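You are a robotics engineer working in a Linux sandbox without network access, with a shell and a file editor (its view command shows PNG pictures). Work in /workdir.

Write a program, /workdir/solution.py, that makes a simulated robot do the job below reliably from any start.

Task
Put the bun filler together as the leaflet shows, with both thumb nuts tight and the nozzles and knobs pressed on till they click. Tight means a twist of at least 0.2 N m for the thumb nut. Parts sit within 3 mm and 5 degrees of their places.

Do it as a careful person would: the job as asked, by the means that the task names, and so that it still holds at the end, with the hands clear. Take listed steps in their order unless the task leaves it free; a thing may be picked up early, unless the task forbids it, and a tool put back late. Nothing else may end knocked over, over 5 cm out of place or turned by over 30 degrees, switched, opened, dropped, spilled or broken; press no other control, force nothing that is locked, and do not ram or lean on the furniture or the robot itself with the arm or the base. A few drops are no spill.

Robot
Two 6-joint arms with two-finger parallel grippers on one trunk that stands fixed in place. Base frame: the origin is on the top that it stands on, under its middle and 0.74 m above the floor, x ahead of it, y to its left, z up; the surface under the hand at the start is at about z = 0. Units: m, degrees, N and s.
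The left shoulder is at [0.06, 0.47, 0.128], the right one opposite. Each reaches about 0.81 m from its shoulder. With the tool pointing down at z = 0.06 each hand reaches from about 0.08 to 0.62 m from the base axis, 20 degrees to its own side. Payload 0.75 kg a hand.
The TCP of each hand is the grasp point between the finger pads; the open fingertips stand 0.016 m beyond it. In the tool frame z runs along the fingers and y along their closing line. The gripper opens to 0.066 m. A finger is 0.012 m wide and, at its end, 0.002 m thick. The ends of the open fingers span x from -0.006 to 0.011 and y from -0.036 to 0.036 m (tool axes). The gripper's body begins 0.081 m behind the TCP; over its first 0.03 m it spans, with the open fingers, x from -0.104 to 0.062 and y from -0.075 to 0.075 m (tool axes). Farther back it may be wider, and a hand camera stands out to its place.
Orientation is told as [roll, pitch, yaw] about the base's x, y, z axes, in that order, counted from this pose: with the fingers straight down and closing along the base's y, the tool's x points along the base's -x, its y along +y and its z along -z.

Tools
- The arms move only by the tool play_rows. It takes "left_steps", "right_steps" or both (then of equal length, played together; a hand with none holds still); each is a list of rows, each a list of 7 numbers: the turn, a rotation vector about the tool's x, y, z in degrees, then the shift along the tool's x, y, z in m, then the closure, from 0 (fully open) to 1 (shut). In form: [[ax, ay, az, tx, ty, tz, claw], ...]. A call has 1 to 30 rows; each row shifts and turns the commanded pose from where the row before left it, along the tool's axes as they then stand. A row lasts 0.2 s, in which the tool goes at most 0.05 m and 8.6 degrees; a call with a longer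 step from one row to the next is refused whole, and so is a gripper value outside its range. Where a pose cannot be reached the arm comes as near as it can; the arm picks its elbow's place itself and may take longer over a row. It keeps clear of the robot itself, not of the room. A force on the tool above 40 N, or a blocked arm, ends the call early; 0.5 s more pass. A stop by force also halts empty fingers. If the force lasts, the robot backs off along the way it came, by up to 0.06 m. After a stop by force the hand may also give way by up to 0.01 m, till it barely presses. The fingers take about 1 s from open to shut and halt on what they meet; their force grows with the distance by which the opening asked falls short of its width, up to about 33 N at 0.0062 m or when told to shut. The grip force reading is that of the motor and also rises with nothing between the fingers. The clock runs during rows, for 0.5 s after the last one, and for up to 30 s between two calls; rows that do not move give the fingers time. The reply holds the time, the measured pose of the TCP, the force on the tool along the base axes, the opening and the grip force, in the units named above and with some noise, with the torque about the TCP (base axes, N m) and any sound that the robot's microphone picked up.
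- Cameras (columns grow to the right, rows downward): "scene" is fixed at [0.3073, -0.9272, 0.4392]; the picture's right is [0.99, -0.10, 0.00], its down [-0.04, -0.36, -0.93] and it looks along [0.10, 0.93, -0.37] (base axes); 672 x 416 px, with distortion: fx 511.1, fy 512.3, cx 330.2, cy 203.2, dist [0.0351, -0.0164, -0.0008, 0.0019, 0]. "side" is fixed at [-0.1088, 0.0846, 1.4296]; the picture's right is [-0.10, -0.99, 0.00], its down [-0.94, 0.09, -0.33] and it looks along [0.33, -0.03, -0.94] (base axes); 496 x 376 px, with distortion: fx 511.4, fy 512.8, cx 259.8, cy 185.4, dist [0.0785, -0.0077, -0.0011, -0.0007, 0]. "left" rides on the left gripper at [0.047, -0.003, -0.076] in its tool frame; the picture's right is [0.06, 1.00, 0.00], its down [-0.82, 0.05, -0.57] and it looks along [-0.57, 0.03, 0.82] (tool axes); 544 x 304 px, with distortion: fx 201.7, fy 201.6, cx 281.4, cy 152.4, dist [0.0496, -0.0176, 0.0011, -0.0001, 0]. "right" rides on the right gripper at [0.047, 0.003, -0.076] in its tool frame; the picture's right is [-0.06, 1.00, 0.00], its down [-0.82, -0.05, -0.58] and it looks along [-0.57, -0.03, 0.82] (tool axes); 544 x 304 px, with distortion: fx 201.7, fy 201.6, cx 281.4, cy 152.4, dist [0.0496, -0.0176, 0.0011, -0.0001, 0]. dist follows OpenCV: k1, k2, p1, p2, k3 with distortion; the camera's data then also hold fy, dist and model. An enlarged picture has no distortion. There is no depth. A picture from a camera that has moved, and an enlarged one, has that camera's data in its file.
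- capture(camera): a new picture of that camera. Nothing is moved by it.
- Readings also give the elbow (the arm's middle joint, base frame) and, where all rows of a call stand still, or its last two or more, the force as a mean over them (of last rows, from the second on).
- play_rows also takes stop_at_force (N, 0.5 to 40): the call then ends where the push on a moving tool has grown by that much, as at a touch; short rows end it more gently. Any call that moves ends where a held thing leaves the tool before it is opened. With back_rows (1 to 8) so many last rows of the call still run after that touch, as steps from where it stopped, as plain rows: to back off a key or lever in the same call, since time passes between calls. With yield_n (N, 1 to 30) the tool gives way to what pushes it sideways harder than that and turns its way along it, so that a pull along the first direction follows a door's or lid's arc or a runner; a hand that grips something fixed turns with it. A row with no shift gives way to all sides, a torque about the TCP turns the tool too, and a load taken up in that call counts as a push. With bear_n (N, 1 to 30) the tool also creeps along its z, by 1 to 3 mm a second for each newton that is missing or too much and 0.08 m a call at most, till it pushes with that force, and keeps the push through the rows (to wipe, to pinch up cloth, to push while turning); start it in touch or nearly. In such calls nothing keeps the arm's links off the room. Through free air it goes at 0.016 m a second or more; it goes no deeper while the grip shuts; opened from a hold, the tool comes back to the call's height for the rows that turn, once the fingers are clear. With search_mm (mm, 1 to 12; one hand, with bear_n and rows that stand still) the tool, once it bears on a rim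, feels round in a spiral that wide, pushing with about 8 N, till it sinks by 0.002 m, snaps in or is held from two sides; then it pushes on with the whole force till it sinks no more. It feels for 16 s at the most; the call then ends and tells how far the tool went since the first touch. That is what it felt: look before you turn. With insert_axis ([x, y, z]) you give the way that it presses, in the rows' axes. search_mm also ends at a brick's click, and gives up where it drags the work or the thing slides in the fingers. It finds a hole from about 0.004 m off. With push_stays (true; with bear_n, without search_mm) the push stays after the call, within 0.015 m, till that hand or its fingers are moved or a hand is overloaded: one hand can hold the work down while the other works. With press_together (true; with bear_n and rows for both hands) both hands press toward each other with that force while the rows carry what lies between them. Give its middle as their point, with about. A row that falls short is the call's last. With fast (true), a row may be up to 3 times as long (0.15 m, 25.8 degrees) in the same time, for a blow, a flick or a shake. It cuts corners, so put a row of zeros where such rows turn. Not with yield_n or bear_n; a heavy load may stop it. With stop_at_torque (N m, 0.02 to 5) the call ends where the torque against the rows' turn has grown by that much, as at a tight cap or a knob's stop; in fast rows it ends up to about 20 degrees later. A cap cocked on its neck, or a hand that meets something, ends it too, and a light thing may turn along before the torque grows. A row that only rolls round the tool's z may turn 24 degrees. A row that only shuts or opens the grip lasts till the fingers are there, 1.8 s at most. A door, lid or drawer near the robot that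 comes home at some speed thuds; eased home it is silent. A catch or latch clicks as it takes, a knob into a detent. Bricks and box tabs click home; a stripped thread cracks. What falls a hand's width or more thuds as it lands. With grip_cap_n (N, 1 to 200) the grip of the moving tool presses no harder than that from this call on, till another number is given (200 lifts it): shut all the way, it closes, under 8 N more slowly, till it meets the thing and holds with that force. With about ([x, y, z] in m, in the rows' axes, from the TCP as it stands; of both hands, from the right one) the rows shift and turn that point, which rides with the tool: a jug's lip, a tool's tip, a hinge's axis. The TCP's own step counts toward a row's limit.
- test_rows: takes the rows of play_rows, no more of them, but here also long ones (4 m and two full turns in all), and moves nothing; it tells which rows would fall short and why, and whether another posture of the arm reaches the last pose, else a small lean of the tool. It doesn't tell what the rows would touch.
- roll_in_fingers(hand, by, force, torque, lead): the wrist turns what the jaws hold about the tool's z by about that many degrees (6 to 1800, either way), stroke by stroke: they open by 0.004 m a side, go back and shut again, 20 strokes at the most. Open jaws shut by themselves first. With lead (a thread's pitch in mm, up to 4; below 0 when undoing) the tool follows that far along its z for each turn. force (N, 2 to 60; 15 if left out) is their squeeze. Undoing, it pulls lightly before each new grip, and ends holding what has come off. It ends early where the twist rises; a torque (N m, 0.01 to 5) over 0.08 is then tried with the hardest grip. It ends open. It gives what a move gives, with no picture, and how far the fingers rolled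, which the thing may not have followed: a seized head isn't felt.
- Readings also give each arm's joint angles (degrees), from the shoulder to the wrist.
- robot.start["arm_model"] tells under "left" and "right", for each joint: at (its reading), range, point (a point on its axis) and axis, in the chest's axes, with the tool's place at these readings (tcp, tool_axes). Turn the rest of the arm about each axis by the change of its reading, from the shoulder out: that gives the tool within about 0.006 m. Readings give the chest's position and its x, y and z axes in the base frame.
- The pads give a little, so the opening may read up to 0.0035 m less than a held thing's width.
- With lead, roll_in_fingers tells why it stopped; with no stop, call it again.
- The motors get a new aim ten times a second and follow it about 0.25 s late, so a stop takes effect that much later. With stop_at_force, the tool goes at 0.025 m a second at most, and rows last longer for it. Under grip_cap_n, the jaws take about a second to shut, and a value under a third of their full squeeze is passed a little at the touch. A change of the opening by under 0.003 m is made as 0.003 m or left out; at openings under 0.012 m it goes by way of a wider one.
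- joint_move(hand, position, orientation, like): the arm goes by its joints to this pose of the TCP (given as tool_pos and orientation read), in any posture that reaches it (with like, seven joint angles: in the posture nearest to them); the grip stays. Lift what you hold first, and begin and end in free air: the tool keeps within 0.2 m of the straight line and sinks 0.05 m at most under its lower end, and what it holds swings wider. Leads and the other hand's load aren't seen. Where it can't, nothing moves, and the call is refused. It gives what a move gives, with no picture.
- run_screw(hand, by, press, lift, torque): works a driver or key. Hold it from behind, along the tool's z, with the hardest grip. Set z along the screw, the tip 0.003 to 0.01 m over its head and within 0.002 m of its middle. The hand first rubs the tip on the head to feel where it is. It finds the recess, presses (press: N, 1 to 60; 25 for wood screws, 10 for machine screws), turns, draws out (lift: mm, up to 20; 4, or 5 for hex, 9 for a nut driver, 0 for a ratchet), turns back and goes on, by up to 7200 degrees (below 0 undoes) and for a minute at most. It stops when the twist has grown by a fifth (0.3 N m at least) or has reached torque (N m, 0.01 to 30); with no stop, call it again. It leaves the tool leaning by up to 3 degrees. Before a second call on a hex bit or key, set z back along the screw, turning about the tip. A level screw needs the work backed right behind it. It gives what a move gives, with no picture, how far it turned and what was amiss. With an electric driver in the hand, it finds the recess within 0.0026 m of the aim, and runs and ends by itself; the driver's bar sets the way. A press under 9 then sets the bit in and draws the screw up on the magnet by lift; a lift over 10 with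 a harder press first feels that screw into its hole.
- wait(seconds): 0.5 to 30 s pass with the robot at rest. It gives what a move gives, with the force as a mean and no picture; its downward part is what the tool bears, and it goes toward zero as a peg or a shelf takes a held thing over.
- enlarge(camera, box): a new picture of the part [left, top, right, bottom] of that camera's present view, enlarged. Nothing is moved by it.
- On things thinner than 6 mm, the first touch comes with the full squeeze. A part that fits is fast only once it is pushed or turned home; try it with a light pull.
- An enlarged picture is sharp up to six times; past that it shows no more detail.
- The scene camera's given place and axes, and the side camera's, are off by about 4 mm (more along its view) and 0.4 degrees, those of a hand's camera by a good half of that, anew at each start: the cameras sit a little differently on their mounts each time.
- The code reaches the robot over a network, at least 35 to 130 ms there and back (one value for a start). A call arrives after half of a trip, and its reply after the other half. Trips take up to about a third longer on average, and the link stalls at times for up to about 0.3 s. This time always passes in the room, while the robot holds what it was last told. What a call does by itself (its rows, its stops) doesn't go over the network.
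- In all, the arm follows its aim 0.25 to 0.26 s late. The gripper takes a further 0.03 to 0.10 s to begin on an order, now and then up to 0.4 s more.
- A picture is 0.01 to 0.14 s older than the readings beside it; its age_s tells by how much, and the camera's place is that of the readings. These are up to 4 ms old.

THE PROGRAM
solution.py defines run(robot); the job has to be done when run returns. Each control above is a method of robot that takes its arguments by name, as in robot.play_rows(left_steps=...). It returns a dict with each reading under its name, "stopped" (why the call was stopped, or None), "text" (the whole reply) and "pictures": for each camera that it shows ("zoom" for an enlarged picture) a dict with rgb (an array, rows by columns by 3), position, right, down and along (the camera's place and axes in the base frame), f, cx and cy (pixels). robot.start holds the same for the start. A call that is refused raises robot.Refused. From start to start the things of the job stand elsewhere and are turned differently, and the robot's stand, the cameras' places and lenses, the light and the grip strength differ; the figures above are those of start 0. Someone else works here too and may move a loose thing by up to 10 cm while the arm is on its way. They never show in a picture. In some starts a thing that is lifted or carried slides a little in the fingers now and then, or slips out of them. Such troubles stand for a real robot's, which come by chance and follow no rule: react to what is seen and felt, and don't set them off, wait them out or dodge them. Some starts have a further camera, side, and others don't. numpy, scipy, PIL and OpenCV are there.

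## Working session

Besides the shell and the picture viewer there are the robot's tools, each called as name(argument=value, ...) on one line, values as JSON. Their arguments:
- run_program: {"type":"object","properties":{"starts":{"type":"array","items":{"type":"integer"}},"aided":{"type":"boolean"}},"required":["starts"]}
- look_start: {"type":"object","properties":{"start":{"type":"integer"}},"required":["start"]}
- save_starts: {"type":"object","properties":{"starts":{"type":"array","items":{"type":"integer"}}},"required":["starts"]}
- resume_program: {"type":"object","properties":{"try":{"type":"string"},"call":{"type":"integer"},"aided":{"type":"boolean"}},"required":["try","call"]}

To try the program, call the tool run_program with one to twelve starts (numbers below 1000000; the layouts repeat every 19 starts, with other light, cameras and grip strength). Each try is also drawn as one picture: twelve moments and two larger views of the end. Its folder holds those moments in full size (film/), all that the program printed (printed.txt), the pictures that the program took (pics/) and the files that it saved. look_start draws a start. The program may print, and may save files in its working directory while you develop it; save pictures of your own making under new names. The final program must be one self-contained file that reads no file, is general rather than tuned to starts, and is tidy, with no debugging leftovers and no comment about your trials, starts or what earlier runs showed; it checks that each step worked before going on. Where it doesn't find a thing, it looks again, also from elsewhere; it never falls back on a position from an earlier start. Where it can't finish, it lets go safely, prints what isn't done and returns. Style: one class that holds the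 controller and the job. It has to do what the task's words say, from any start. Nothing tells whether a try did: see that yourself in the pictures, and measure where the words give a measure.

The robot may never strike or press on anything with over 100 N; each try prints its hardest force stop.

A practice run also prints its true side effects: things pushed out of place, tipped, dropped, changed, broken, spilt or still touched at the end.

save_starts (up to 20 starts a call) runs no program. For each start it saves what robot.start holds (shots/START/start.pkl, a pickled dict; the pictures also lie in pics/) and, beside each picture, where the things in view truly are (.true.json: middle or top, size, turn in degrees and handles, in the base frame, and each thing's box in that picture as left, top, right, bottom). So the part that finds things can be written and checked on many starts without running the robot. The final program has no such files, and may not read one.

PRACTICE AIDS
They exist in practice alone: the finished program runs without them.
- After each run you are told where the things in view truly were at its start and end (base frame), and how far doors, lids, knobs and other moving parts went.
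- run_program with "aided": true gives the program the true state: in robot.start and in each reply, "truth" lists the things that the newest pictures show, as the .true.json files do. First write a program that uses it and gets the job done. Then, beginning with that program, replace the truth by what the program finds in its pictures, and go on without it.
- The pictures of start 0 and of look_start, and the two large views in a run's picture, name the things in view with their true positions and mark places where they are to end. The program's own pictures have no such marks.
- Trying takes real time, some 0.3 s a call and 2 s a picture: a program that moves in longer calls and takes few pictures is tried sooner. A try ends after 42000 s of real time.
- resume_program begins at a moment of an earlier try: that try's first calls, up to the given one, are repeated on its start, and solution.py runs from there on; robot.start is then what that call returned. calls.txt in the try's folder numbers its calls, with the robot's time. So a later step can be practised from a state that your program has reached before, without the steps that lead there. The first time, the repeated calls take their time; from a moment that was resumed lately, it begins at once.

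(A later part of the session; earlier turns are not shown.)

```bash
cd /workdir; cat src/a_geometry.py src/b_parts.py
```

```text
"""Puts the bun filler together with two arms and their hand cameras.

Every part is a geometric model whose outline is fitted to the edges in a picture.  The filler's
base is the calibration target for the arms, and each part is lined up with its seat by measuring
both of them in the same picture.  Lengths are in metres unless a table says millimetres.
"""
import re
from types import SimpleNamespace as Record

import cv2
import numpy as np
from scipy.ndimage import distance_transform_edt
from scipy.sparse.csgraph import dijkstra
from scipy.spatial import ConvexHull
from scipy.spatial.transform import Rotation

MM = 0.001
DEG = np.pi / 180
X, Y, Z = range(3)
HANDS = ("left", "right")


# ---------------------------------------------------------------- poses (4 x 4, may be stacked)

def pose(axes=np.eye(3), place=(0, 0, 0)):
    axes, place = np.asarray(axes, float), np.asarray(place, float)
    T = np.zeros(np.broadcast_shapes(axes.shape[:-2], place.shape[:-1]) + (4, 4))
    T[..., :3, :3], T[..., :3, 3], T[..., 3, 3] = axes, place, 1
    return T


def shift(x, y, z):
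    return pose(place=np.stack(np.broadcast_arrays(x, y, z), -1))


def spin(axis, angle):
    i, j = (axis + 1) % 3, (axis + 2) % 3
    T = np.tile(np.eye(4), np.shape(angle) + (1, 1))
    T[..., i, i] = T[..., j, j] = np.cos(angle)
    T[..., j, i], T[..., i, j] = np.sin(angle), -np.sin(angle)
    return T


def inverse(T):
    axes = np.swapaxes(T[..., :3, :3], -1, -2)
    return pose(axes, -(axes @ T[..., :3, 3:])[..., 0])


def moved(T, points):
    return points @ np.swapaxes(T[..., :3, :3], -1, -2) + T[..., None, :3, 3]


def twist(x):
    """The pose of a shift and a rotation vector."""
    x = np.asarray(x, float)
    return pose(Rotation.from_rotvec(x[..., 3:]).as_matrix(), x[..., :3])


def untwist(T):
    return np.concatenate([T[..., :3, 3], Rotation.from_matrix(T[..., :3, :3]).as_rotvec()], -1)


def adjoint(T):
    """Carries a small twist from the frame T into the frame that T is given in."""
    axes = T[:3, :3]
    return np.block([[axes, np.cross(T[:3, 3], axes.T).T], [np.zeros((3, 3)), axes]])


def doubt(millimetres, degrees, frame=np.eye(4)):
    """Covariance of a pose that is uncertain by so much along and about the axes of frame."""
    root = adjoint(frame) * np.r_[np.ones(3) * millimetres * MM, np.ones(3) * degrees * DEG]
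    return root @ root.T


def length(v):
    return np.linalg.norm(v, axis=-1)


def unit(v):
    return v / np.maximum(length(v), 1e-12)[..., None]


def heading(T):
    return np.arctan2(T[Y, X], T[X, X])


def lift(height):
    return shift(0, 0, height)


def on_table(T):
    return shift(*T[:2, 3], 0) @ spin(Z, heading(T))


def grid(low, high, step):
    """Points on the table between two corners."""
    x, y = np.meshgrid(*(np.arange(a, b, step) for a, b in zip(low, high)))
    return np.c_[x.ravel(), y.ravel(), 0 * x.ravel()]


# ---------------------------------------------------------------- the arms

SHOULDER = {"left": np.array([0.06, 0.47, 0.128]), "right": np.array([0.06, -0.47, 0.128])}
UPPER_ARM, FOREARM, HAND_LENGTH, ELBOW_BEND = 0.30585, 0.3, 0.1997, 11.227 * DEG
JOINT_LOW = np.array([-150, -95, 22, -110, 12, -168]) * DEG
JOINT_HIGH = np.array([150, 66, 168, 110, 121, 168]) * DEG
JOINT_STIFFNESS = np.array([43, 265, 227, 10.4, 37, 10.4])
DOWN = spin(Y, np.pi)


def arm_frames(hand, q):
    """The elbow, the wrist and the tool at these joint angles."""
    q = np.moveaxis(np.asarray(q), -1, 0)
    elbow = (pose(place=SHOULDER[hand]) @ spin(Z, q[0]) @ spin(Y, q[1] + ELBOW_BEND)
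             @ shift(0, 0, UPPER_ARM) @ spin(Y, q[2] - ELBOW_BEND))
    wrist = elbow @ shift(0, 0, FOREARM) @ spin(Z, q[3]) @ spin(Y, q[4])
    return elbow, wrist, wrist @ spin(Z, q[5]) @ shift(0, 0, HAND_LENGTH)


def tool_at(hand, q):
    return arm_frames(hand, q)[2]


def joints_for(hand, T):
    """Joint angles for a tool pose; out of reach, those of the stretched arm."""
    w = T[..., :3, 3] - T[..., :3, Z] * HAND_LENGTH - SHOULDER[hand]
    waist = np.arctan2(w[..., Y], w[..., X])
    cosine = ((w * w).sum(-1) - UPPER_ARM ** 2 - FOREARM ** 2) / (2 * UPPER_ARM * FOREARM)
    bend = np.arccos(np.clip(cosine, -1, 1))
    lean = (np.arctan2(length(w[..., :2]), w[..., Z])
            - np.arctan2(FOREARM * np.sin(bend), UPPER_ARM + FOREARM * np.cos(bend)))
    M = spin(Y, -lean - bend) @ spin(Z, -waist) @ T
    return np.stack([waist, lean - ELBOW_BEND, bend + ELBOW_BEND,
                     np.arctan2(M[..., Y, Z], M[..., X, Z]), np.arccos(np.clip(M[..., Z, Z], -1, 1)),
                     np.arctan2(M[..., Z, Y], -M[..., Z, X])], -1)


def joint_room(q):
    """How far the tightest joint is from the end of its usable range."""
    return np.minimum(q - JOINT_LOW, JOINT_HIGH - q).min(-1)


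def stretch(q):
    """A cost for a nearly straight elbow, with which the tool is hard to place."""
    return (np.maximum(62 - q[..., 2] / DEG, 0) / 18) ** 2


def joint_lag(hand, q, direction):
    """How far gravity and friction leave each joint from its command after it moved that way."""
    wrist = arm_frames(hand, q)[1]
    reach = length(wrist[..., :2, 3] - SHOULDER[hand][:2])[..., None]
    sag = np.array([0, 0, 0.15, 0, 0, 0]) + reach * np.array([0, 2.1, 0, 0, 0, 0])
    friction = np.array([0.09, 0.3, 0.36, 0.15, 0.22, 0.13]) + reach * np.array([0, 1.65, 0, 0, 0, 0])
    return (sag - friction * direction) * DEG


def joint_give(hand, q, point):
    """How far each joint's command has to run ahead for the tool's point to push down with 1 N."""
    heights = tool_at(hand, q + 1e-4 * np.eye(7, 6))[:, Z] @ np.r_[point, 1]
    return (heights[6] - heights[:6]) / 1e-4 / JOINT_STIFFNESS


# ---------------------------------------------------------------- shapes
#
# A shape has edges(eye) -> points, tangents, normals and weights of the edges that show from the
# eye; hides(eye, points); distance(points); and skin, points spread over its surface.

def solid(skin, **methods):
    box = np.stack(np.meshgrid(*np.c_[skin.min(0), skin.max(0)]), -1).reshape(-1, 3)
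    return Record(skin=skin, box=box, **methods)


def lathe(profile, at=(0, 0, 0), step=1.5):
    """A body of revolution; profile is (radius, height) in mm, up its outside and back down."""
    at, rz, step = np.array(at) * MM, np.array(profile, float) * MM, step * MM
    run = np.diff(rz, axis=0)
    size = length(run)
    normal = np.c_[run[:, 1], -run[:, 0]] / size[:, None]
    closed = np.allclose(rz[0], rz[-1])
    radius, low, high = rz[:, 0].max(), rz[:, 1].min(), rz[:, 1].max()

    def circle(r, z, count):
        angle = (np.arange(count) + 0.37) * 2 * np.pi / count
        return np.c_[r * np.cos(angle), r * np.sin(angle), np.full(count, z)]

    rims = []
    for i, (r, z) in enumerate(rz[:-1] if closed else rz):
        a, b = (i - 1) % len(run) if closed else max(i - 1, 0), min(i, len(run) - 1)
        if r > 0:
            count = int(np.clip(2 * np.pi * r / step, 16, 90))
            sharp = min(size[a], size[b]) > 1.6 * MM and (a == b or normal[a] @ normal[b] < 0.9)
            convex = a != b and normal[a, 0] * normal[b, 1] > normal[a, 1] * normal[b, 0]
            rims.append((circle(r, z, count), np.cross((0, 0, 1), circle(1, 0, count)),
                         circle(*normal[a], count), circle(*normal[b], count),
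                         np.full(count, 0.6 * sharp), np.full(count, 1.0 * convex)))
    rim, tangent, before, after, crease, ridge = map(np.concatenate, zip(*rims))
    walls = np.flatnonzero((normal[:, 0] > 0.2) & (size > 2 * MM))
    side = np.concatenate([np.linspace(0, 1, n, endpoint=False) + 0.5 / n + i
                           for i in walls for n in [int(np.clip(size[i] / step, 2, 30))]])
    side_normal = normal[side.astype(int)]
    side = rz[side.astype(int)] + run[side.astype(int)] * (side % 1)[:, None]
    drums = np.array([(rz[i:i + 2, 0].max(), rz[i:i + 2, 1].mean(), run[i, 1] / 2)
                      for i in np.flatnonzero(run[:, 1] > 1.1 * MM)])

    def edges(eye):
        eye = eye - at
        one, other = ((eye - rim) * before).sum(1) > 0, ((eye - rim) * after).sum(1) > 0
        found = [(rim, tangent, unit(before + after), np.where(one & other, crease, ridge * (one | other)))]
        (r, z), (nr, nz) = side.T, side_normal.T
        cosine = (r - nz * (eye[Z] - z) / nr) / (length(eye[:2]) + 1e-9)
        for sign in (1, -1):
            angle = np.arctan2(eye[Y], eye[X]) + sign * np.arccos(np.clip(cosine, -1, 1))
            c, s = np.cos(angle), np.sin(angle)
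            found.append((np.c_[r * c, r * s, z], np.c_[-nz * c, -nz * s, nr],
                          np.c_[nr * c, nr * s, nz], 1.0 * (np.abs(cosine) < 1)))
        points, *rest = map(np.concatenate, zip(*found))
        return points + at, *rest

    def hides(eye, points):
        rays, eye = points - eye, eye - at
        middle = np.array([0, 0, (low + high) / 2]) - eye
        nearest = rays * np.clip(rays @ middle / (rays * rays).sum(1), 0, 1)[:, None]
        hidden = length(nearest - middle) < np.hypot(radius, (high - low) / 2) + MM
        rays = rays[hidden]
        (r0, z0), dr, dz = rz[:-1].T, run[:, 0], np.where(run[:, 1] == 0, 1e-6, run[:, 1])
        m0, m1 = r0 * dz + dr * (eye[Z] - z0), dr * rays[:, 2:]
        a = dz ** 2 * (rays[:, :2] ** 2).sum(1)[:, None] - m1 * m1 + 1e-30
        b = dz ** 2 * (rays[:, :2] @ eye[:2])[:, None] - m0 * m1
        square = b * b - a * (dz ** 2 * (eye[:2] @ eye[:2]) - m0 * m0)
        t = (np.sqrt(np.maximum(square, 0)) * np.array([-1, 1])[:, None, None] - b) / a
        u = (eye[Z] + t * rays[:, 2:] - z0) / dz
        hidden[hidden] = ((square >= 0) & (t > 0) & (t < 1) & (u >= 0) & (u <= 1)).any((0, 2))
        return hidden

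    def distance(points):
        out = length(points[..., :2] - at[:2])[..., None] - drums[:, 0]
        up = np.abs(points[..., 2:] - at[Z] - drums[:, 1]) - drums[:, 2]
        outside = np.hypot(np.maximum(out, 0), np.maximum(up, 0))
        return (outside + np.minimum(np.maximum(out, up), 0)).min(-1)

    pitch = 3 * step
    skin = [circle(r, z, max(int(2 * np.pi * r / pitch), 6)) for i in range(len(run))
            for n in [int(size[i] / pitch) + 1] for r, z in rz[i] + run[i] * (np.arange(n)[:, None] + 0.5) / n]
    return solid(np.vstack(skin) + at, edges=edges, hides=hides, distance=distance)


def slab(size, at=(0, 0, 0), holes=(), step=2.5, rounding=0):
    """A box standing on at, with upright holes (x, radius) along its middle; all in mm."""
    half, holes, rounding = np.array(size) * MM / 2, np.array(holes).reshape(-1, 2) * MM, rounding * MM
    middle, axes = np.array(at) * MM + (0, 0, half[Z]), np.eye(3)
    lines = []
    for i, j, k in ((X, Y, Z), (Y, Z, X), (Z, X, Y)):
        count = int(np.clip(size[i] / step, 2, 90))
        along = axes[i] * half[i] * (2 * np.arange(count)[:, None] + 1 - count) / count
        for a in (axes[j], -axes[j]):
            for b in (axes[k], -axes[k]):
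                lines.append(np.broadcast_arrays(along + (a + b) * half, axes[i], a, b))
    for x, r in holes:
        angle = np.linspace(0, 2 * np.pi, int(np.clip(4 * r / MM, 16, 60)), endpoint=False)
        out = np.c_[np.cos(angle), np.sin(angle), 0 * angle]
        for b in (axes[Z], -axes[Z]):
            lines.append(np.broadcast_arrays(r * out + b * half + (x, 0, 0), np.cross(b, out), -out, b))
    rim, tangent, before, after = map(np.concatenate, zip(*lines))
    rim = rim + middle

    def edges(eye):
        one, other = ((eye - rim) * before).sum(1), ((eye - rim) * after).sum(1)
        both = (one > 0) & (other > 0)
        grazing = np.abs(other)[:, None] * before + np.abs(one)[:, None] * after
        normal = unit(np.where(both[:, None], before + after, grazing))
        weight = np.where(both, 0.12 if rounding else 0.4, (one > 0) | (other > 0))
        return rim + rounding * (normal - before - after), tangent, normal, weight

    def hides(eye, points):
        rays, eye, core = points - eye + 1e-12, eye - middle, half - rounding / 3
        a, b = (-core - eye) / rays, (core - eye) / rays
        enter, leave = np.minimum(a, b).max(1), np.minimum(np.maximum(a, b).min(1), 1)
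        hidden = (enter < leave) & (leave > 0)
        for x, r in holes:
            hidden &= np.any([length(eye[:2] + t[:, None] * rays[:, :2] - (x, 0)) > r for t in (enter, leave)], 0)
        return hidden

    def distance(points):
        out = np.abs(points - middle) - half
        return length(np.maximum(out, 0)) + np.minimum(out.max(-1), 0)

    grid = [np.linspace(-h, h, int(h / step / MM / 1.5) + 2) for h in half]
    skin = np.stack(np.meshgrid(*grid), -1).reshape(-1, 3)
    keep = np.isclose(np.abs(skin), half).any(1)
    for x, r in holes:
        keep &= length(skin[:, :2] - (x, 0)) > r
    return solid(skin[keep] + middle, edges=edges, hides=hides, distance=distance)


def hull(corners, margin=1.0):
    """A convex body (mm) that only hides things and takes up room."""
    corners = np.array(corners, float) * MM
    body = ConvexHull(corners)
    planes = np.unique(body.equations.round(6), axis=0)
    normal, offset = planes[:, :3], planes[:, 3]

    def hides(eye, points):
        slope, gap = (points - eye) @ normal.T + 1e-12, margin * MM - offset - normal @ eye
        enter = np.where(slope < 0, gap / slope, 0).max(1)
        return enter < np.where(slope > 0, gap / slope, 1).min(1).clip(max=1)

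    def distance(points):
        return (points @ normal.T + offset).max(-1)

    weights = np.array([(i, j, 12 - i - j) for i in range(13) for j in range(13 - i)]) / 12
    cloud = np.vstack([corners[body.vertices], (weights @ corners[body.simplices]).reshape(-1, 3)])
    skin = []
    while len(cloud):
        skin.append(cloud[0])
        cloud = cloud[length(cloud - cloud[0]) > 3 * MM + 0.14 * length(cloud[0])]
    return solid(np.array(skin), hides=hides, distance=distance)


def placed(shape, T):
    """A shape as one of several that are fitted to a picture together."""
    back, axes = inverse(T), T[:3, :3].T

    def edges(eye):
        points, tangents, normals, weights = shape.edges(moved(back, eye[None])[0])
        return moved(T, points), tangents @ axes, normals @ axes, weights

    def hides(eye, points):
        return shape.hides(moved(back, eye[None])[0], moved(back, points))

    return Record(edges=edges, hides=hides)


def wires(*lines):
    """Straight edges (mm) that always show."""
    ends = np.array(lines) * MM
    run = ends[:, 1] - ends[:, 0]
    points = (ends[:, 0] + run * np.linspace(0.1, 0.9, 14)[:, None, None]).reshape(-1, 3)
    found = points, np.tile(unit(run), (14, 1)), 0 * points, np.ones(len(points))
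    return Record(edges=lambda eye: found, hides=lambda eye, points: np.zeros(len(points), bool))


# ---------------------------------------------------------------- the gripper (tool frame, mm)

FULL_OPENING = 0.066
GRIP = shift(3.3 * MM, 0, 12 * MM)
FINGER = hull([(8.4, y, 15.9) for y in (0, 1.5)] + [(-1.4, y, 15.6) for y in (0, 1.5)]
              + [(29, 6, -46), (29, 23, -48), (24, 7, -59), (24, 26, -59), (-23, 6, -50), (-23, 24, -50)]
              + [(x, y, -72) for x in (-22, 20) for y in (8, 26)])
OPEN_FINGERTIPS = [wires(*[[(x, side * (33 + y), z) for x, y, z in line] for side in (1, -1) for line in (
    ((8.4, 0, 15.9), (-1.4, 0, 15.6)), ((-1.4, 0, 15.6), (-8.97, 1.9, -8)), ((8.4, 2.18, 15.9), (13.89, 10, -8)))])]
GRIPPER_BODY = np.vstack([hull([(x, side * y, z) for x, y, z in half for side in (1, -1)]).skin for half in (
    [(way * x, y, z) for x, y, z in ((18, 75, -75), (20, 75, -100), (32, 35, -100)) for way in (1, -1)],
    [(x, 10, z) for x in (32, 63) for z in (-68, -95)],
    [(x, 23, z) for x, z in ((-32, -101), (-93, -89), (-106, -112), (-62, -135), (-32, -130))],
    [(x, 32, z) for x in (-32, 32) for z in (-100, -215)])])
STANDS = ([lathe([(115, 0), (115, 25), (75, 25), (75, 190), (0, 190)], (60, y, 0), 9) for y in (470, -470)]
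          + [lathe([(48, 0), (48, 90), (32, 90), (32, 220), (0, 220)], step=9)])


def finger_poses(opening):
    return [shift(0, side * opening / 2, 0) @ np.diag([1, side, 1, 1]) for side in (1, -1)]


def hand_points(opening):
    return np.vstack([moved(T, FINGER.skin) for T in finger_poses(opening)] + [GRIPPER_BODY])


# ---------------------------------------------------------------- the filler (mm)

DECK = 36
INLETS = [(34, 17.5), (88, 17.5)]
OUTLETS = [(34, -38.5), (88, -38.5)]
STUDS = [(-24, 17.5), (146, 17.5)]
HOPPER = (-111.4, 5.4)
BASE = ([slab((328, 123.1, 32), (0.2, 0, 4), step=4, rounding=1.5)]
        + [lathe([(13.2, 0), (13.2, 7.2), (11.25, 7.2), (11.25, 0)], (*at, DECK)) for at in INLETS + OUTLETS]
        + [lathe([(11.45, 0), (11.45, 7.2), (3.6, 7.2), (3.6, 31), (2.9, 32), (0, 32)], (*at, DECK)) for at in STUDS]
        + [lathe([(20, 0), (20, 8), (49.7, 40), (49.7, 115.2), (47.4, 115.2), (47.4, 42), (0, 8)],
                 (*HOPPER, DECK), step=3)])
BASE_FEATURES = np.array([(x, y, DECK) for x in (-40, 165) for y in (-62, 62)]) * MM

TABLE = (0.03, -0.56), (0.72, 0.58)
BASE_PLACES, LEAFLET_PLACES = ((0.26, -0.22), (0.54, 0.26)), ((0.42, -0.3), (0.7, 0.3))
ELBOW_ROOM, CLUTTER_HEIGHT = 0.12, 0.11
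SKEWS = np.array([0, 1, -1, 2, -2])
LEAFLET_LEAN = spin(Y, -60 * DEG)
LEAFLET_BOARD = [slab((300, 420, 3), (150, 0, -3), step=6)]
LEAFLET_ROOM = [hull([(x, y, z) for x, z in ((0, 0), (150, 262), (188, 0)) for y in (-212, 212)], 4)]


def kind(name, colour, shape, grip, width, rests=(0, 90, 180), turned=True, scope=1, top=None):
    """A kind of part.

    It is gripped grip mm above its foot, where it is width mm wide.  It can rest on a table with its
    axis leaning by so many degrees, the likeliest first.  A scope over 1 asks for a less enlarged picture.  A part
    that may sit tight has a top: the opening and the height at which fingertips can press on it.  Where room is
    short it is taken askew: a round part aslant, which the pads put right, a long one off its middle.
    """
    slants = lift(grip * MM) @ spin(X, SKEWS * 8 * DEG) @ lift(-grip * MM)
    leans = spin(Y, np.array(rests) * DEG)
    middle = shape.box.mean(0)
    stances = pose(place=-moved(leans, middle[None])[:, 0] * (1, 1, 0)) @ leans
    return Record(name=name, colour=colour, shapes=[shape], skin=shape.skin, grip=grip * MM, width=width * MM,
                  turned=turned, height=2 * middle[Z], frame=middle + (shape.box - middle) * scope,
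                  top=top and np.array(top) * MM, skews=slants if turned else shift(SKEWS * 17 * MM, 0, 0),
                  stances=lift(-moved(stances, shape.skin)[..., Z].min(1)) @ stances,
                  holds=lift(grip * MM) @ spin(Y, -np.arange(-175, 181, 5) * DEG) @ DOWN @ inverse(GRIP))


VALVE = lathe([(0, 0), (9.4, 0), (9.9, 0.5), (9.9, 8), (5.9, 8), (5.9, 21), (4.9, 22), (0, 22)], step=1)
KINDS = {k.name: k for k in (
    kind("inlet valve", "red", VALVE, 16, 11.8, (0, 107, 180), top=(0, 22)),
    kind("outlet valve", "blue", VALVE, 16, 11.8, (0, 107, 180), top=(0, 22)),
    kind("barrel", "grey", lathe([(14.4, 0), (23, 0), (23, 7), (18.5, 7), (18.5, 69), (17.5, 70), (14.4, 70),
                                  (14.4, 0)]), 52, 37, (0, 94.2, 180)),
    kind("clamp plate", "green", slab((200, 56, 9), holes=[(-85, 5), (-27, 19.5), (27, 19.5), (85, 5)]),
         6.5, 56, (0,), turned=False),
    kind("thumb nut", "yellow", lathe([(4.25, 0), (10, 0), (10, 8.3), (13.6, 8.3), (13.6, 20.7), (12.5, 22),
                                       (4.25, 22), (4.25, 0)], step=1), 16, 27.6, scope=3),
    kind("piston", "grey", lathe([(0, 0), (13.9, 0), (13.9, 12.5), (7, 12.5), (7, 63.5), (4, 63.5), (4, 87),
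                                  (3, 88), (0, 88)]), 55, 14, (0, 97.6), top=(0, 88)),
    kind("rod guide", "yellow", lathe([(7.5, 0), (13.7, 0), (13.7, 6), (18.4, 6), (18.4, 16), (7.5, 16),
                                       (7.5, 0)]), 12, 36.8, top=(23, 16)),
    kind("push bar", "black", slab((100, 26, 14), holes=[(-27, 5), (27, 5)]), 8, 26, (0,), turned=False),
    kind("knob", "red", lathe([(0, 11), (4, 11), (4, 0), (10.4, 0), (10.4, 14.7), (7, 18), (0, 18)], step=1),
         9.5, 20.8, top=(0, 18)),
    kind("nozzle", "grey", lathe([(0, 24), (14.3, 24), (14.3, 0), (17.9, 0), (17.9, 27), (5.9, 35), (3.4, 35),
                                  (2.9, 68), (0, 68)]), 46, 6.5, (90, 0, 110.3), top=(14, 34)),
    kind("lid", "grey", lathe([(0, 0), (47, 0), (47, 7.5), (52, 7.5), (52, 11), (10.5, 11), (11.9, 33.6),
                               (10, 36), (0, 36)], step=2.5), 23, 22.6, (0,), top=(0, 36)),
)}


def steps(name, places, height, gate, over=0, finish="set", mate=None):
    """Steps of the leaflet, in mm above the table: the part's foot ends at height, has a narrow
    fit to find at gate and has to be brought in above over.  The mate is the part that it meets."""
    return [Record(kind=KINDS[name], seat=shift(x * MM, y * MM, height * MM), finish=finish, mate=mate,
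                   gate=(gate - height) * MM, over=(max(over, gate) - height) * MM) for x, y in places]


MIDDLE = [tuple(np.mean(INLETS, 0))]
STEPS = (steps("inlet valve", INLETS, DECK, 44) + steps("outlet valve", OUTLETS, DECK, 44)
         + steps("barrel", INLETS, DECK, 44, 58)
         + steps("clamp plate", MIDDLE, 43, 106, mate="barrel")
         + steps("thumb nut", STUDS, 52, 68, finish="screw")
         + steps("piston", INLETS, 64, 106, mate="barrel")
         + steps("rod guide", INLETS, 100, 127.5, 152, mate="piston")
         + steps("push bar", MIDDLE, 127.5, 152, mate="piston")
         + steps("knob", INLETS, 141.5, 152, finish="click", mate="piston")
         + steps("nozzle", OUTLETS, DECK, 44, 58, finish="click")
         + steps("lid", [HOPPER], 143.5, 151))
THREAD_PITCH, THREAD_LENGTH, TIGHT = 1.25 * MM, 8 * MM, 0.25
NUT_OPENING = KINDS["thumb nut"].width + 7 * MM
CATCH_HEIGHT, ATTEMPTS = 3 * MM, 7
```

```bash
cd /workdir; cat src/c_vision.py src/d_motion.py
```

```text
# ---------------------------------------------------------------- seeing
#
# A view is a camera's pose, its tiles (enlarged pictures) and the bodies, as (shapes, pose),
# that may stand in its way.

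HUES = {"red": (1, 0.25), "yellow": (44, 0.25), "green": (145, 0.1), "blue": (220, 0.25)}


def tile_of(picture, white):
    rgb = cv2.GaussianBlur((picture["rgb"] / white).astype(np.float32), (0, 0), 0.7)
    gain = 1 / (32 * (cv2.blur(rgb.mean(2), (25, 25))[..., None] + 30))
    gx, gy = (cv2.Scharr(rgb, cv2.CV_32F, *order) * gain for order in ((1, 0), (0, 1)))
    return Record(rgb=rgb, gx=gx, gy=gy, f=float(picture["f"]), size=np.array(rgb.shape[1::-1]),
                  centre=np.array([picture["cx"], picture["cy"]]) - 0.5,
                  noise=1.5 * float(np.median(np.abs(gx[::3, ::3]))), maps={})


def white_of(picture):
    """The colour cast of a camera that sees mostly grey things."""
    rgb = picture["rgb"].reshape(-1, 3)[::7] + 1.0
    rgb = rgb[rgb.sum(1) > np.median(rgb.sum(1))]
    return np.median(rgb / rgb.mean(1, keepdims=True), 0)


def camera_pose(picture):
    u, _, v = np.linalg.svd(np.c_[picture["right"], picture["down"], picture["along"]])
    return pose(u @ v, picture["position"])


def pixels(tile, points):
    """Where points, given in the camera's frame, fall in the tile, and whether they do."""
    uv = points[..., :2] / np.maximum(points[..., 2:], 1e-3) * tile.f + tile.centre
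    return uv, ((uv > 2) & (uv < tile.size - 3)).all(-1) & (points[..., Z] > 0.02)


def in_sight(eye, points, bodies):
    free = np.ones(len(points), bool)
    for shapes, T in bodies:
        back = inverse(T)
        local_eye, local = moved(back, eye[None])[0], moved(back, points)
        for shape in shapes:
            free[free] = ~shape.hides(local_eye, local[free])
    return free


def outline(view, shapes, T, bodies=()):
    """Points, tangents and weights, in the body's frame, of the edges that the view shows."""
    eye = (inverse(T) @ view.pose)[:3, 3]
    points, tangents, normals, weights = map(np.concatenate, zip(*(shape.edges(eye) for shape in shapes)))
    keep = weights > 0
    lifted = points[keep] + 0.15 * MM * normals[keep] + 0.3 * MM * unit(eye - points[keep])
    keep[keep] = in_sight(view.pose[:3, 3], moved(T, lifted), [*view.bodies, (shapes, T), *bodies])
    return points[keep], tangents[keep], weights[keep]


def edge_map(tile, slack):
    """For eight directions, how well an edge of that direction shows within slack pixels."""
    if slack not in tile.maps:
        xx, yy, xy = (cv2.GaussianBlur(a.sum(2), (0, 0), 0.8)
                      for a in (tile.gx * tile.gx, tile.gy * tile.gy, tile.gx * tile.gy))
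        c, s = xx - yy, 2 * xy
        power = np.hypot(c, s) + 1e-12
        strength = power / (power + 6 * np.median(power[::3, ::3]))
        disc = cv2.getStructuringElement(cv2.MORPH_ELLIPSE, (2 * slack + 1,) * 2)
        layers = []
        for angle in np.arange(8, dtype=np.float32) * np.float32(np.pi / 4):
            agreeing = strength * np.maximum((c * np.cos(angle) + s * np.sin(angle)) / power, 0) ** 2
            layers.append(cv2.GaussianBlur(cv2.dilate(agreeing, disc), (0, 0), 0.5 + slack / 2))
        tile.maps[slack] = np.array(layers) - 0.6 * np.roll(layers, 4, 0)
    return tile.maps[slack]


def match(view, tile, slack, poses, edges, most=120):
    """How well an outline agrees with the picture at each of many poses."""
    points, tangents, weights = (a[::len(a) // most + 1].astype(np.float32) for a in edges)
    relative = (inverse(view.pose) @ poses).astype(np.float32)
    points, tangents = moved(relative, points), tangents @ np.swapaxes(relative[:, :3, :3], 1, 2)
    uv, inside = pixels(tile, points)
    along = tangents[..., :2] * points[..., 2:] - points[..., :2] * tangents[..., 2:]
    layer = np.round(np.arctan2(along[..., X], -along[..., Y]) * 8 / np.pi).astype(int) % 8
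    uv = np.where(inside[..., None], uv + 0.5, 0).astype(int)
    scores = np.where(inside, edge_map(tile, slack)[layer, uv[..., Y], uv[..., X]], 0.1)
    return scores @ weights / (weights.sum() + 1e-9)


def probe(view, tile, T, edges, reach):
    """The picture's edges that cross each outline point's normal within reach pixels."""
    points, tangents, weights = edges
    relative = inverse(view.pose) @ T
    seen = moved(relative, points)
    uv, keep = pixels(tile, seen)
    along = pixels(tile, moved(relative, points + 1e-4 * tangents))[0] - uv
    keep &= length(along) * seen[:, Z] > 0.2e-4 * tile.f
    if not keep.any():
        return None
    uv, along = uv[keep], unit(along[keep])
    across = np.c_[-along[:, Y], along[:, X]]
    steps = np.arange(-reach - 1, reach + 2)
    rakes = [((uv + side * along)[:, None] + steps[:, None] * across[:, None]).astype(np.float32)
             for side in (-1.3, 0, 1.3)]
    gx, gy = (sum(cv2.remap(g, rake, None, cv2.INTER_LINEAR) for rake in rakes) / 5.2 for g in (tile.gx, tile.gy))
    slope, skew = (length(gx * d[:, X, None, None] + gy * d[:, Y, None, None]) for d in (across, along))
    left, middle, right = slope[:, :-2], slope[:, 1:-1], slope[:, 2:]
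    power = np.maximum(middle - 1.3 * skew[:, 1:-1] - 0.8 * tile.noise, 0) ** 2
    trust = ((middle > left) & (middle >= right)) * power / (power + (2 * tile.noise + 0.002) ** 2)
    trust *= 0.7 + 0.3 * middle / (middle.max(1, keepdims=True) + 1e-9)
    offset = steps[1:-1] + (0.5 * (right - left) / np.maximum(2 * middle - left - right, 1e-9)).clip(-1, 1)
    best = np.argsort(-trust, 1)[:, :4]
    return Record(view=view, tile=tile, points=points[keep], weights=weights[keep], across=across,
                  found=(uv * across).sum(1)[:, None] + np.take_along_axis(offset, best, 1),
                  trust=np.take_along_axis(trust, best, 1))


def fit(view, shapes, guess, spread, bodies=(), start=None, reaches=(8, 4, 3)):
    """Fits a body, expected at guess with covariance spread, to the view's edges.

    Returns its pose, the information that the picture gave, the share of its outline that was
    found (quality) and how much outline there was to look for (extent).
    """
    T, prior = guess if start is None else start, np.linalg.inv(spread)
    for reach in reaches:
        edges = outline(view, shapes, T, bodies)
        probes = [p for tile in view.tiles for p in [probe(view, tile, T, edges, reach)] if p]
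        if not probes:
            return Record(pose=guess, information=np.zeros((6, 6)), quality=0, extent=0, probes=[])
        for blur in np.geomspace(reach / 2, max(reach / 5, 0.7), 6):
            relative = inverse(view.pose) @ T
            information, pull = np.zeros((6, 6)), np.zeros(6)
            for p in probes:
                seen = moved(relative, p.points)
                miss = p.found - (pixels(p.tile, seen)[0] * p.across).sum(1)[:, None]
                share = p.trust * np.exp(-0.5 * (miss / blur) ** 2)
                p.hit, total = share.max(1), share.sum(1)
                weight = p.weights * total / (total + 0.25) / (2 * blur) ** 2
                depth = np.maximum(seen[:, 2:], 0.02)
                rate = np.c_[p.across, -(p.across * seen[:, :2] / depth).sum(1)] * p.tile.f / depth
                rate = rate @ relative[:3, :3]
                rate = np.c_[rate, np.cross(p.points, rate)]
                information += rate.T @ (rate * weight[:, None])
                pull += rate.T @ (weight * (share * miss).sum(1) / (total + 1e-12))
            T = T @ twist(np.linalg.solve(information + prior, pull - prior @ untwist(inverse(guess) @ T)))
    extent = sum(p.weights.sum() for p in probes)
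    return Record(pose=T, information=information, extent=extent, probes=probes,
                  quality=sum(p.weights @ p.hit for p in probes) / (extent + 4))


def seek(view, shapes, guess, spread, bodies=(), slacks=(5, 2)):
    """Like fit, for a body that may be many pixels from where it is expected."""
    random, root = np.random.default_rng(0), np.linalg.cholesky(spread)
    tile, starts = view.tiles[0], [guess]
    for number, slack in enumerate(slacks):
        kept = []
        for start in starts:
            edges = outline(view, shapes, start, bodies)
            trials = start @ twist(random.normal(size=(1500 // len(starts), 6)) @ root.T * 0.3 ** number)
            kept += list(trials[np.argsort(-match(view, tile, slack, trials, edges))[:4 // len(starts)]])
        starts = kept
    fits = [fit(view, shapes, guess, spread, bodies, start) for start in [guess] + starts]
    return max(fits, key=lambda found: found.quality)


def sweep(view, shapes, stances, spots, slack):
    """For each stance, the score and the pose of its best match on one of the spots."""
    found = []
    for stance in stances:
        edges = outline(Record(pose=view.pose, bodies=[]), shapes, pose(place=spots.mean(0)) @ stance)
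        trials = pose(place=spots) @ stance
        scores = match(view, view.tiles[0], slack, trials, edges, 70)
        found.append((scores.max(), trials[scores.argmax()]))
    return sorted(found, key=lambda option: -option[0])


def tint(tile, colour):
    """Where the tile shows that colour."""
    if colour not in tile.maps:
        hue, saturation, value = cv2.split(cv2.cvtColor(tile.rgb, cv2.COLOR_RGB2HSV))
        if colour in HUES:
            wanted, least = HUES[colour]
            shown = (np.abs((hue - wanted + 180) % 360 - 180) < 21) & (saturation > least) & (value > 12)
        elif colour == "black":
            shown = (saturation < 0.4) & (value < 0.8 * np.percentile(value, 70))
        else:
            shown = saturation < 0.2
        tile.maps[colour] = shown.astype(np.float32)
    return tile.maps[colour]


def sample(view, tile, image, points):
    """The image's values where it shows the points, and whether it does."""
    uv, inside = pixels(tile, moved(inverse(view.pose), points))
    uv = np.where(inside[:, None], uv + 0.5, 0).astype(int)
    return image[uv[:, Y], uv[:, X]] * inside, inside


def colour_share(view, kind, T, bodies=()):
    """How much of what can be seen of a part at T has its colour."""
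    eye, points = view.pose[:3, 3], moved(T, kind.skin)
    points = points[in_sight(eye, points + 0.5 * MM * unit(eye - points), [*view.bodies, (kind.shapes, T), *bodies])]
    shown, inside = sample(view, view.tiles[-1], tint(view.tiles[-1], kind.colour), points)
    return shown.sum() / max(inside.sum(), 1)


def middle_of(kind, T):
    return (T @ lift(kind.height / 2))[:3, 3]


def guesses(view, kind, spots, bodies):
    """Poses, with their scores, at which a wide view may show a part of that kind resting on a spot."""
    tile, found = view.tiles[0], []
    busy = cv2.blur((length(np.dstack([tile.gx, tile.gy])) > 6 * tile.noise + 0.02).astype(np.float32), (15, 15))
    promise = np.minimum(busy / 0.1, cv2.blur(tint(tile, kind.colour), (7, 7)) / 0.4)
    for number, stance in enumerate(kind.stances):
        middles = spots + middle_of(kind, stance)
        likely = sample(view, tile, promise, middles)[0] >= 1
        likely[likely] = in_sight(view.pose[:3, 3], middles[likely], bodies)
        turns = np.arange(0, 180, 6) if not kind.turned else np.arange(0, 360, 15) if stance[Z, Z] ** 2 < 0.9 else [0]
        patches = np.floor(spots[likely, :2] / 0.05) @ (1, 1000)
        for patch in np.unique(patches):
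            score, T = sweep(view, kind.shapes, spin(Z, np.array(turns) * DEG) @ stance,
                             spots[likely][patches == patch], 1)[0]
            found.append(Record(kind=kind, pose=T, score=score, stance=number, middle=middle_of(kind, T)))
    return found


def table_doubt(kind, T, millimetres):
    """Covariance of a part that rests on the table about so many mm from T."""
    round_from_above = kind.turned and abs(T[Z, Z]) > 0.9
    level = inverse(T) @ pose(place=middle_of(kind, T))
    return doubt((millimetres, millimetres, 1.5), (0.5, 0.5, 0.05 if round_from_above else millimetres), level)


def at_rest(kind, T):
    """The resting pose nearest to T that has the part's grip in the same place."""
    stance = kind.stances[np.abs(kind.stances[:, Z, Z] - T[Z, Z]).argmin()]
    if not kind.turned:
        stance = spin(Z, heading(T)) @ stance
    elif abs(stance[Z, Z]) < 0.9:
        stance = spin(Z, np.arctan2(T[Y, Z], T[X, Z])) @ stance
    return pose(stance[:3, :3], (T @ lift(kind.grip))[:3, 3]) @ lift(-kind.grip)


# ---------------------------------------------------------------- the controller and the job

class BunFillerAssembler:

    def __init__(self, robot):
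        self.robot = robot
        self.reply = robot.start
        self.arms = {}
        for hand in HANDS:
            self.arms[hand] = Record(command=self.likely_command(hand), claw=0.0,
                                     mount=inverse(self.read_pose(hand)) @ camera_pose(robot.start["pictures"][hand]),
                                     offset=np.zeros(6), direction=np.zeros(6), droop=np.zeros(6),
                                     drift=np.zeros(2), held=None, hold=None, move=None)
        self.base = self.leaflet = self.area = self.last_seen = self.hand = None
        self.things = []
        self.oriented, self.clicked, self.seat_empty = False, False, True
        self.random = np.random.default_rng(0)

    # ------------------------------------------------------------ readings

    def read_pose(self, hand):
        axes = Rotation.from_euler("xyz", self.reply[hand + "_orientation"], degrees=True).as_matrix()
        return pose(axes, self.reply[hand + "_tool_pos"]) @ DOWN

    def likely_command(self, hand):
        """The commanded pose that leaves the hanging arm where it is."""
        q = joints_for(hand, self.read_pose(hand))
        return tool_at(hand, q - 0.7 * joint_lag(hand, q, 0))

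    def joints(self, hand):
        return joints_for(hand, self.read_pose(hand)) + self.arms[hand].offset

    def tool(self, hand):
        return tool_at(hand, self.joints(hand))

    def opening(self, hand):
        return self.reply[hand + "_gripper_width"]

    def wrist_torque(self, hand):
        return self.tool(hand)[:3, Z] @ self.reply[hand + "_torque"]

    def held_pose(self, hand):
        return self.tool(hand) @ self.arms[hand].hold

    def tip(self, hand):
        """The point of the tool that leads: the foot of what it holds, else the grip."""
        arm = self.arms[hand]
        return (arm.hold if arm.held else GRIP)[:3, 3]

    def miss(self, hand, target):
        """How far the tip is from where that tool pose has it."""
        return (self.tool(hand) - target)[:3] @ np.r_[self.tip(hand), 1]

    # ------------------------------------------------------------ moving

    def play(self, hand, commands, rest=1):
        """Sends the tool through these commanded poses.  True if it went all the way."""
        arm, rows = self.arms[hand], []
        for target in commands:
            step = untwist(inverse(arm.command) @ target)
            most = (23 if length(step[:5]) < 1e-6 else 8.4) * DEG
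            for pieces in range(int(max(length(step[:3]) / 0.048, length(step[3:]) / most)) + 1, 0, -1):
                step = untwist(inverse(arm.command) @ target) / pieces
                turn, way = (step[3:] / DEG).round(2), step[:3].round(4)
                rows.append([*turn, *way, arm.claw])
                arm.command = arm.command @ twist(np.r_[way, turn * DEG])
        rows = np.array(rows + [[0] * 6 + [arm.claw]] * rest, float).tolist()
        for first in range(0, len(rows), 30):
            self.reply = self.robot.play_rows(**{hand + "_steps": rows[first:first + 30]})
            for sound in re.findall("snap|click|pop", str(self.reply.get("heard"))):
                self.clicked = sound != "pop"
            if self.reply["stopped"] or "out of reach" in self.reply["text"]:
                arm.command = self.read_pose(hand) if self.reply["stopped"] else self.likely_command(hand)
                arm.direction, arm.drift = np.zeros(6), np.zeros(2)
                if arm.held:
                    self.check_hold(hand)
                return False
        return True

    def follow(self, hand, postures, push=0, rest=1):
        """Goes through true joint angles, leading each joint by what friction holds back.

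        With a push (N), the joints are also led by what they give when the tool bears down so hard,
        and the tool is led outward, as it would else slide toward the shoulder when the part yields.
        """
        arm, before, commands = self.arms[hand], self.joints(hand), []
        for q, force in zip(postures, np.broadcast_to(push, len(postures))):
            arm.direction = np.clip(arm.direction + (q - before) / (0.1 * DEG), -1, 1)
            give = joint_give(hand, q, self.tip(hand))
            if force:
                arm.direction = np.where(np.abs(give) > 0.03 * DEG, np.sign(give), arm.direction)
            command = q - arm.offset - arm.droop - joint_lag(hand, q, arm.direction) + force * give
            command = tool_at(hand, np.clip(command, JOINT_LOW - 3 * DEG, JOINT_HIGH + 3 * DEG))
            outward = 0.2 * MM * force * unit((command[:3, 3] - SHOULDER[hand])[:2])
            commands.append(shift(*outward - arm.drift, 0) @ command)
            before = q
        return self.play(hand, commands, rest)

    def drive(self, hand, path, speed=1.0, free=True):
        """Follows a path of joint angles smoothly; in free air it learns from where it ends."""
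        arm = self.arms[hand]
        path = np.vstack([self.joints(hand), path])
        tools = tool_at(hand, path)
        steps = untwist(inverse(tools[:-1]) @ tools[1:])
        cost = np.maximum(length(steps[:, :3]) / 0.04, length(steps[:, 3:]) / (7.5 * DEG)) / speed
        clock = np.r_[0, np.cumsum(cost + 1e-9)]
        count = int(clock[-1] + 1.2 * min(np.sqrt(clock[-1]), 2) + 0.8) or 1
        pace = np.minimum(np.minimum(np.arange(count) + 1, (count - np.arange(count)) * 0.6), 2)
        times = np.cumsum(pace) / pace.sum() * clock[-1]
        arm.drift = arm.drift * np.exp(-length(steps[:, :3]).sum() / 0.3)
        arrived = self.follow(hand, np.transpose([np.interp(times, clock, joint) for joint in path.T]))
        if free and self.reply["stopped"]:
            raise RuntimeError(f"the {hand} arm has met something on its way")
        if free and arrived:
            self.learn(hand, tools[-1])
        return arrived

    def learn(self, hand, target):
        """Corrects the arm's aim by how it has missed that pose."""
        arm, miss = self.arms[hand], self.miss(hand, target).clip(-6 * MM, 6 * MM)
        lever = max(length((target[:3, 3] - SHOULDER[hand])[:2]), 0.35)
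        turn = untwist(self.tool(hand) @ inverse(target))[3:].clip(-2 * DEG, 2 * DEG) * (0.15, 0.15, 0.4)
        arm.drift = np.clip(arm.drift + 0.6 * miss[:2], -10 * MM, 10 * MM)
        arm.droop[1] = np.clip(arm.droop[1] - 0.6 * miss[Z] / lever, -1.2 * DEG, 1.2 * DEG)
        arm.command = pose(Rotation.from_rotvec(turn).as_matrix() @ arm.command[:3, :3], arm.command[:3, 3])

    @staticmethod
    def line(hand, start, end):
        """Joint angles along the straight way between two tool poses."""
        step = untwist(inverse(start) @ end)
        count = int(max(length(step[:3]) / 0.008, length(step[3:]) / (4 * DEG))) + 1
        return joints_for(hand, start @ twist(np.outer(np.arange(1, count + 1) / count, step)))

    def glide(self, hand, target, speed=0.4, free=True):
        self.drive(hand, self.line(hand, self.tool(hand), target), speed, free)

    def settle(self, hand, target, within, tries=5):
        """Glides to a pose and trims it until the tip is within so many mm, across and up."""
        for attempt in range(tries):
            self.glide(hand, target)
            miss = self.miss(hand, target) / MM
            if length(miss[:2]) < within[0] and abs(miss[Z]) < within[1]:
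                return True
            if attempt and length(miss) > 10:
                raise RuntimeError(f"the {hand} hand does not get to its place")
        return False

    def roll(self, hand, angle):
        """Turns the last joint alone, so that the others, held by friction, keep their place."""
        if not self.play(hand, [self.arms[hand].command @ spin(Z, angle)], 0):
            raise RuntimeError(f"the {hand} hand cannot turn freely")

    def set_opening(self, hand, opening, rest=1):
        self.arms[hand].claw = float(np.clip(1 - opening / FULL_OPENING, 0, 1))
        return self.play(hand, [], rest)

    # ------------------------------------------------------------ keeping clear

    def pose_of(self, thing):
        return self.base @ thing.pose if thing.state == "seated" else thing.pose

    def bodies(self, without=()):
        """Everything known to stand on the table, as (shapes, pose)."""
        found = [(thing.kind.shapes, self.pose_of(thing)) for thing in self.things
                 if thing.state != "held" and not any(thing is other for other in without)]
        found += [(STANDS, np.eye(4))]
        found += [(BASE, self.base)] if self.base is not None else []
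        return found + ([(LEAFLET_ROOM, self.leaflet)] if self.leaflet is not None else [])

    def gaps(self, cloud, without=(), far=0.04):
        """How far each point is from all that stands on the table, up to far."""
        gap = np.full(cloud.shape[:-1], far)
        flat = cloud.reshape(-1, 3)
        low, high = flat.min(0, initial=np.inf) - far, flat.max(0, initial=-np.inf) + far
        for shapes, T in self.bodies(without):
            for shape in shapes:
                corners = moved(T, shape.box)
                if (corners.min(0) < high).all() and (corners.max(0) > low).all():
                    near = ((cloud > corners.min(0) - far) & (cloud < corners.max(0) + far)).all(-1)
                    gap[near] = np.minimum(gap[near], shape.distance(moved(inverse(T), cloud[near])))
        return gap

    def outside(self, points):
        """How far points lie outside the area where the job's things were found; other things may stand there."""
        if self.area is None:
            return np.zeros(points.shape[:-1])
        return (points[..., :2] @ self.area.equations[:, :2].T + self.area.equations[:, 2]).max(-1)

    def clearance(self, hand, q, points, without=()):
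        """For each posture, the least gap between the room and the forearm or the tool's points."""
        elbow, wrist, tool = arm_frames(hand, q)
        share = np.linspace(0, 0.6, 5)[:, None]
        forearm = wrist[:, None, :3, 3] * (1 - share) + elbow[:, None, :3, 3] * share
        cloud = moved(tool, points)
        return np.min([self.gaps(cloud, without).min(1), cloud[:, points[:, Z] < -0.04, Z].min(1),
                       np.maximum(ELBOW_ROOM - self.outside(cloud), cloud[..., Z] - CLUTTER_HEIGHT).min(1),
                       self.gaps(forearm, without, 0.08).min(1) - 0.04], 0)

    def carried_points(self, hand):
        arm = self.arms[hand]
        points = hand_points(self.opening(hand))
        return np.vstack([points, moved(arm.hold, arm.held.kind.skin[::3])]) if arm.held else points

    def raised(self, hand, T, height):
        """Postures that take the tool straight up to height, drawn in where the arm is too short."""
        up = shift(0, 0, np.linspace(0, max(height - T[Z, 3], 0), 8)[1:]) @ T
        wrist = up[:, :3, 3] - up[:, :3, Z] * HAND_LENGTH - SHOULDER[hand]
        reach = max(length(T[:3, 3] - T[:3, Z] * HAND_LENGTH - SHOULDER[hand]), 0.58)
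        excess = length(wrist[:, :2]) - np.sqrt(np.maximum(reach ** 2 - wrist[:, Z] ** 2, 0))
        up[:, :2, 3] -= unit(wrist[:, :2]) * np.maximum(excess, 0)[:, None]
        return np.clip(joints_for(hand, up), JOINT_LOW - 4 * DEG, JOINT_HIGH + 4 * DEG)

    def above(self, hand, T, height):
        return tool_at(hand, self.raised(hand, T, T[Z, 3] + height)[-1])

    def travel(self, hand, goal):
        """Takes the tool to a pose, with the other arm out of the way."""
        self.hand, other = hand, HANDS[hand == "left"]
        if length(self.tool(other)[:2, 3] - self.home(other)[:2, 3]) > 0.05:
            self.move_clear(other, self.home(other))
        self.move_clear(hand, goal)

    def move_clear(self, hand, goal):
        for _ in range(3):
            if self.drive(hand, self.clear_way(hand, goal), 0.8 if self.arms[hand].held else 1.0):
                return
        raise RuntimeError(f"the {hand} arm falls short of its goal")

    def clear_way(self, hand, goal):
        """Postures along the shortest of several ways to a pose that is clear."""
        start, points = self.tool(hand), self.carried_points(hand)
        first, last = self.joints(hand), joints_for(hand, goal)
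        ways = [[first, last]]
        for via in ([], [joints_for(hand, self.home(hand))]):
            for height in (0.14, 0.2, 0.26, 0.32)[2 * len(via):]:
                ways.append([first, *self.raised(hand, start, height), *via,
                             *self.raised(hand, goal, height)[::-1], last])
        best = None
        for way in map(np.array, ways):
            run = np.r_[0, np.cumsum((np.abs(np.diff(way, axis=0)) * (0.6, 0.6, 0.4, 0.2, 0.2, 0.1)).max(1) + 1e-9)]
            at = np.linspace(0, run[-1], int(run[-1] / 0.012) + 2)
            path = np.transpose([np.interp(at, run, joint) for joint in way.T])
            gap = self.clearance(hand, path, points)
            low = moved(tool_at(hand, path), points)[..., Z].min(1)
            short = 0
            for have, want in ((gap, 0.025), (low, 0.04)):
                need = np.minimum(0.6 * have[0] + 0.12 * at, 0.6 * have[-1] + 0.12 * at[::-1]).clip(max=want)
                short = max(short, (need - have)[1:].max())
            if best is None or short < best[0] - MM:
                best = short, path
            if short <= 0:
                break
        return best[1][1:]

    @staticmethod
    def home(hand):
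        side = np.sign(SHOULDER[hand][Y])
        return shift(0.29, 0.38 * side, 0.27) @ spin(Z, -20 * DEG * side) @ DOWN
```

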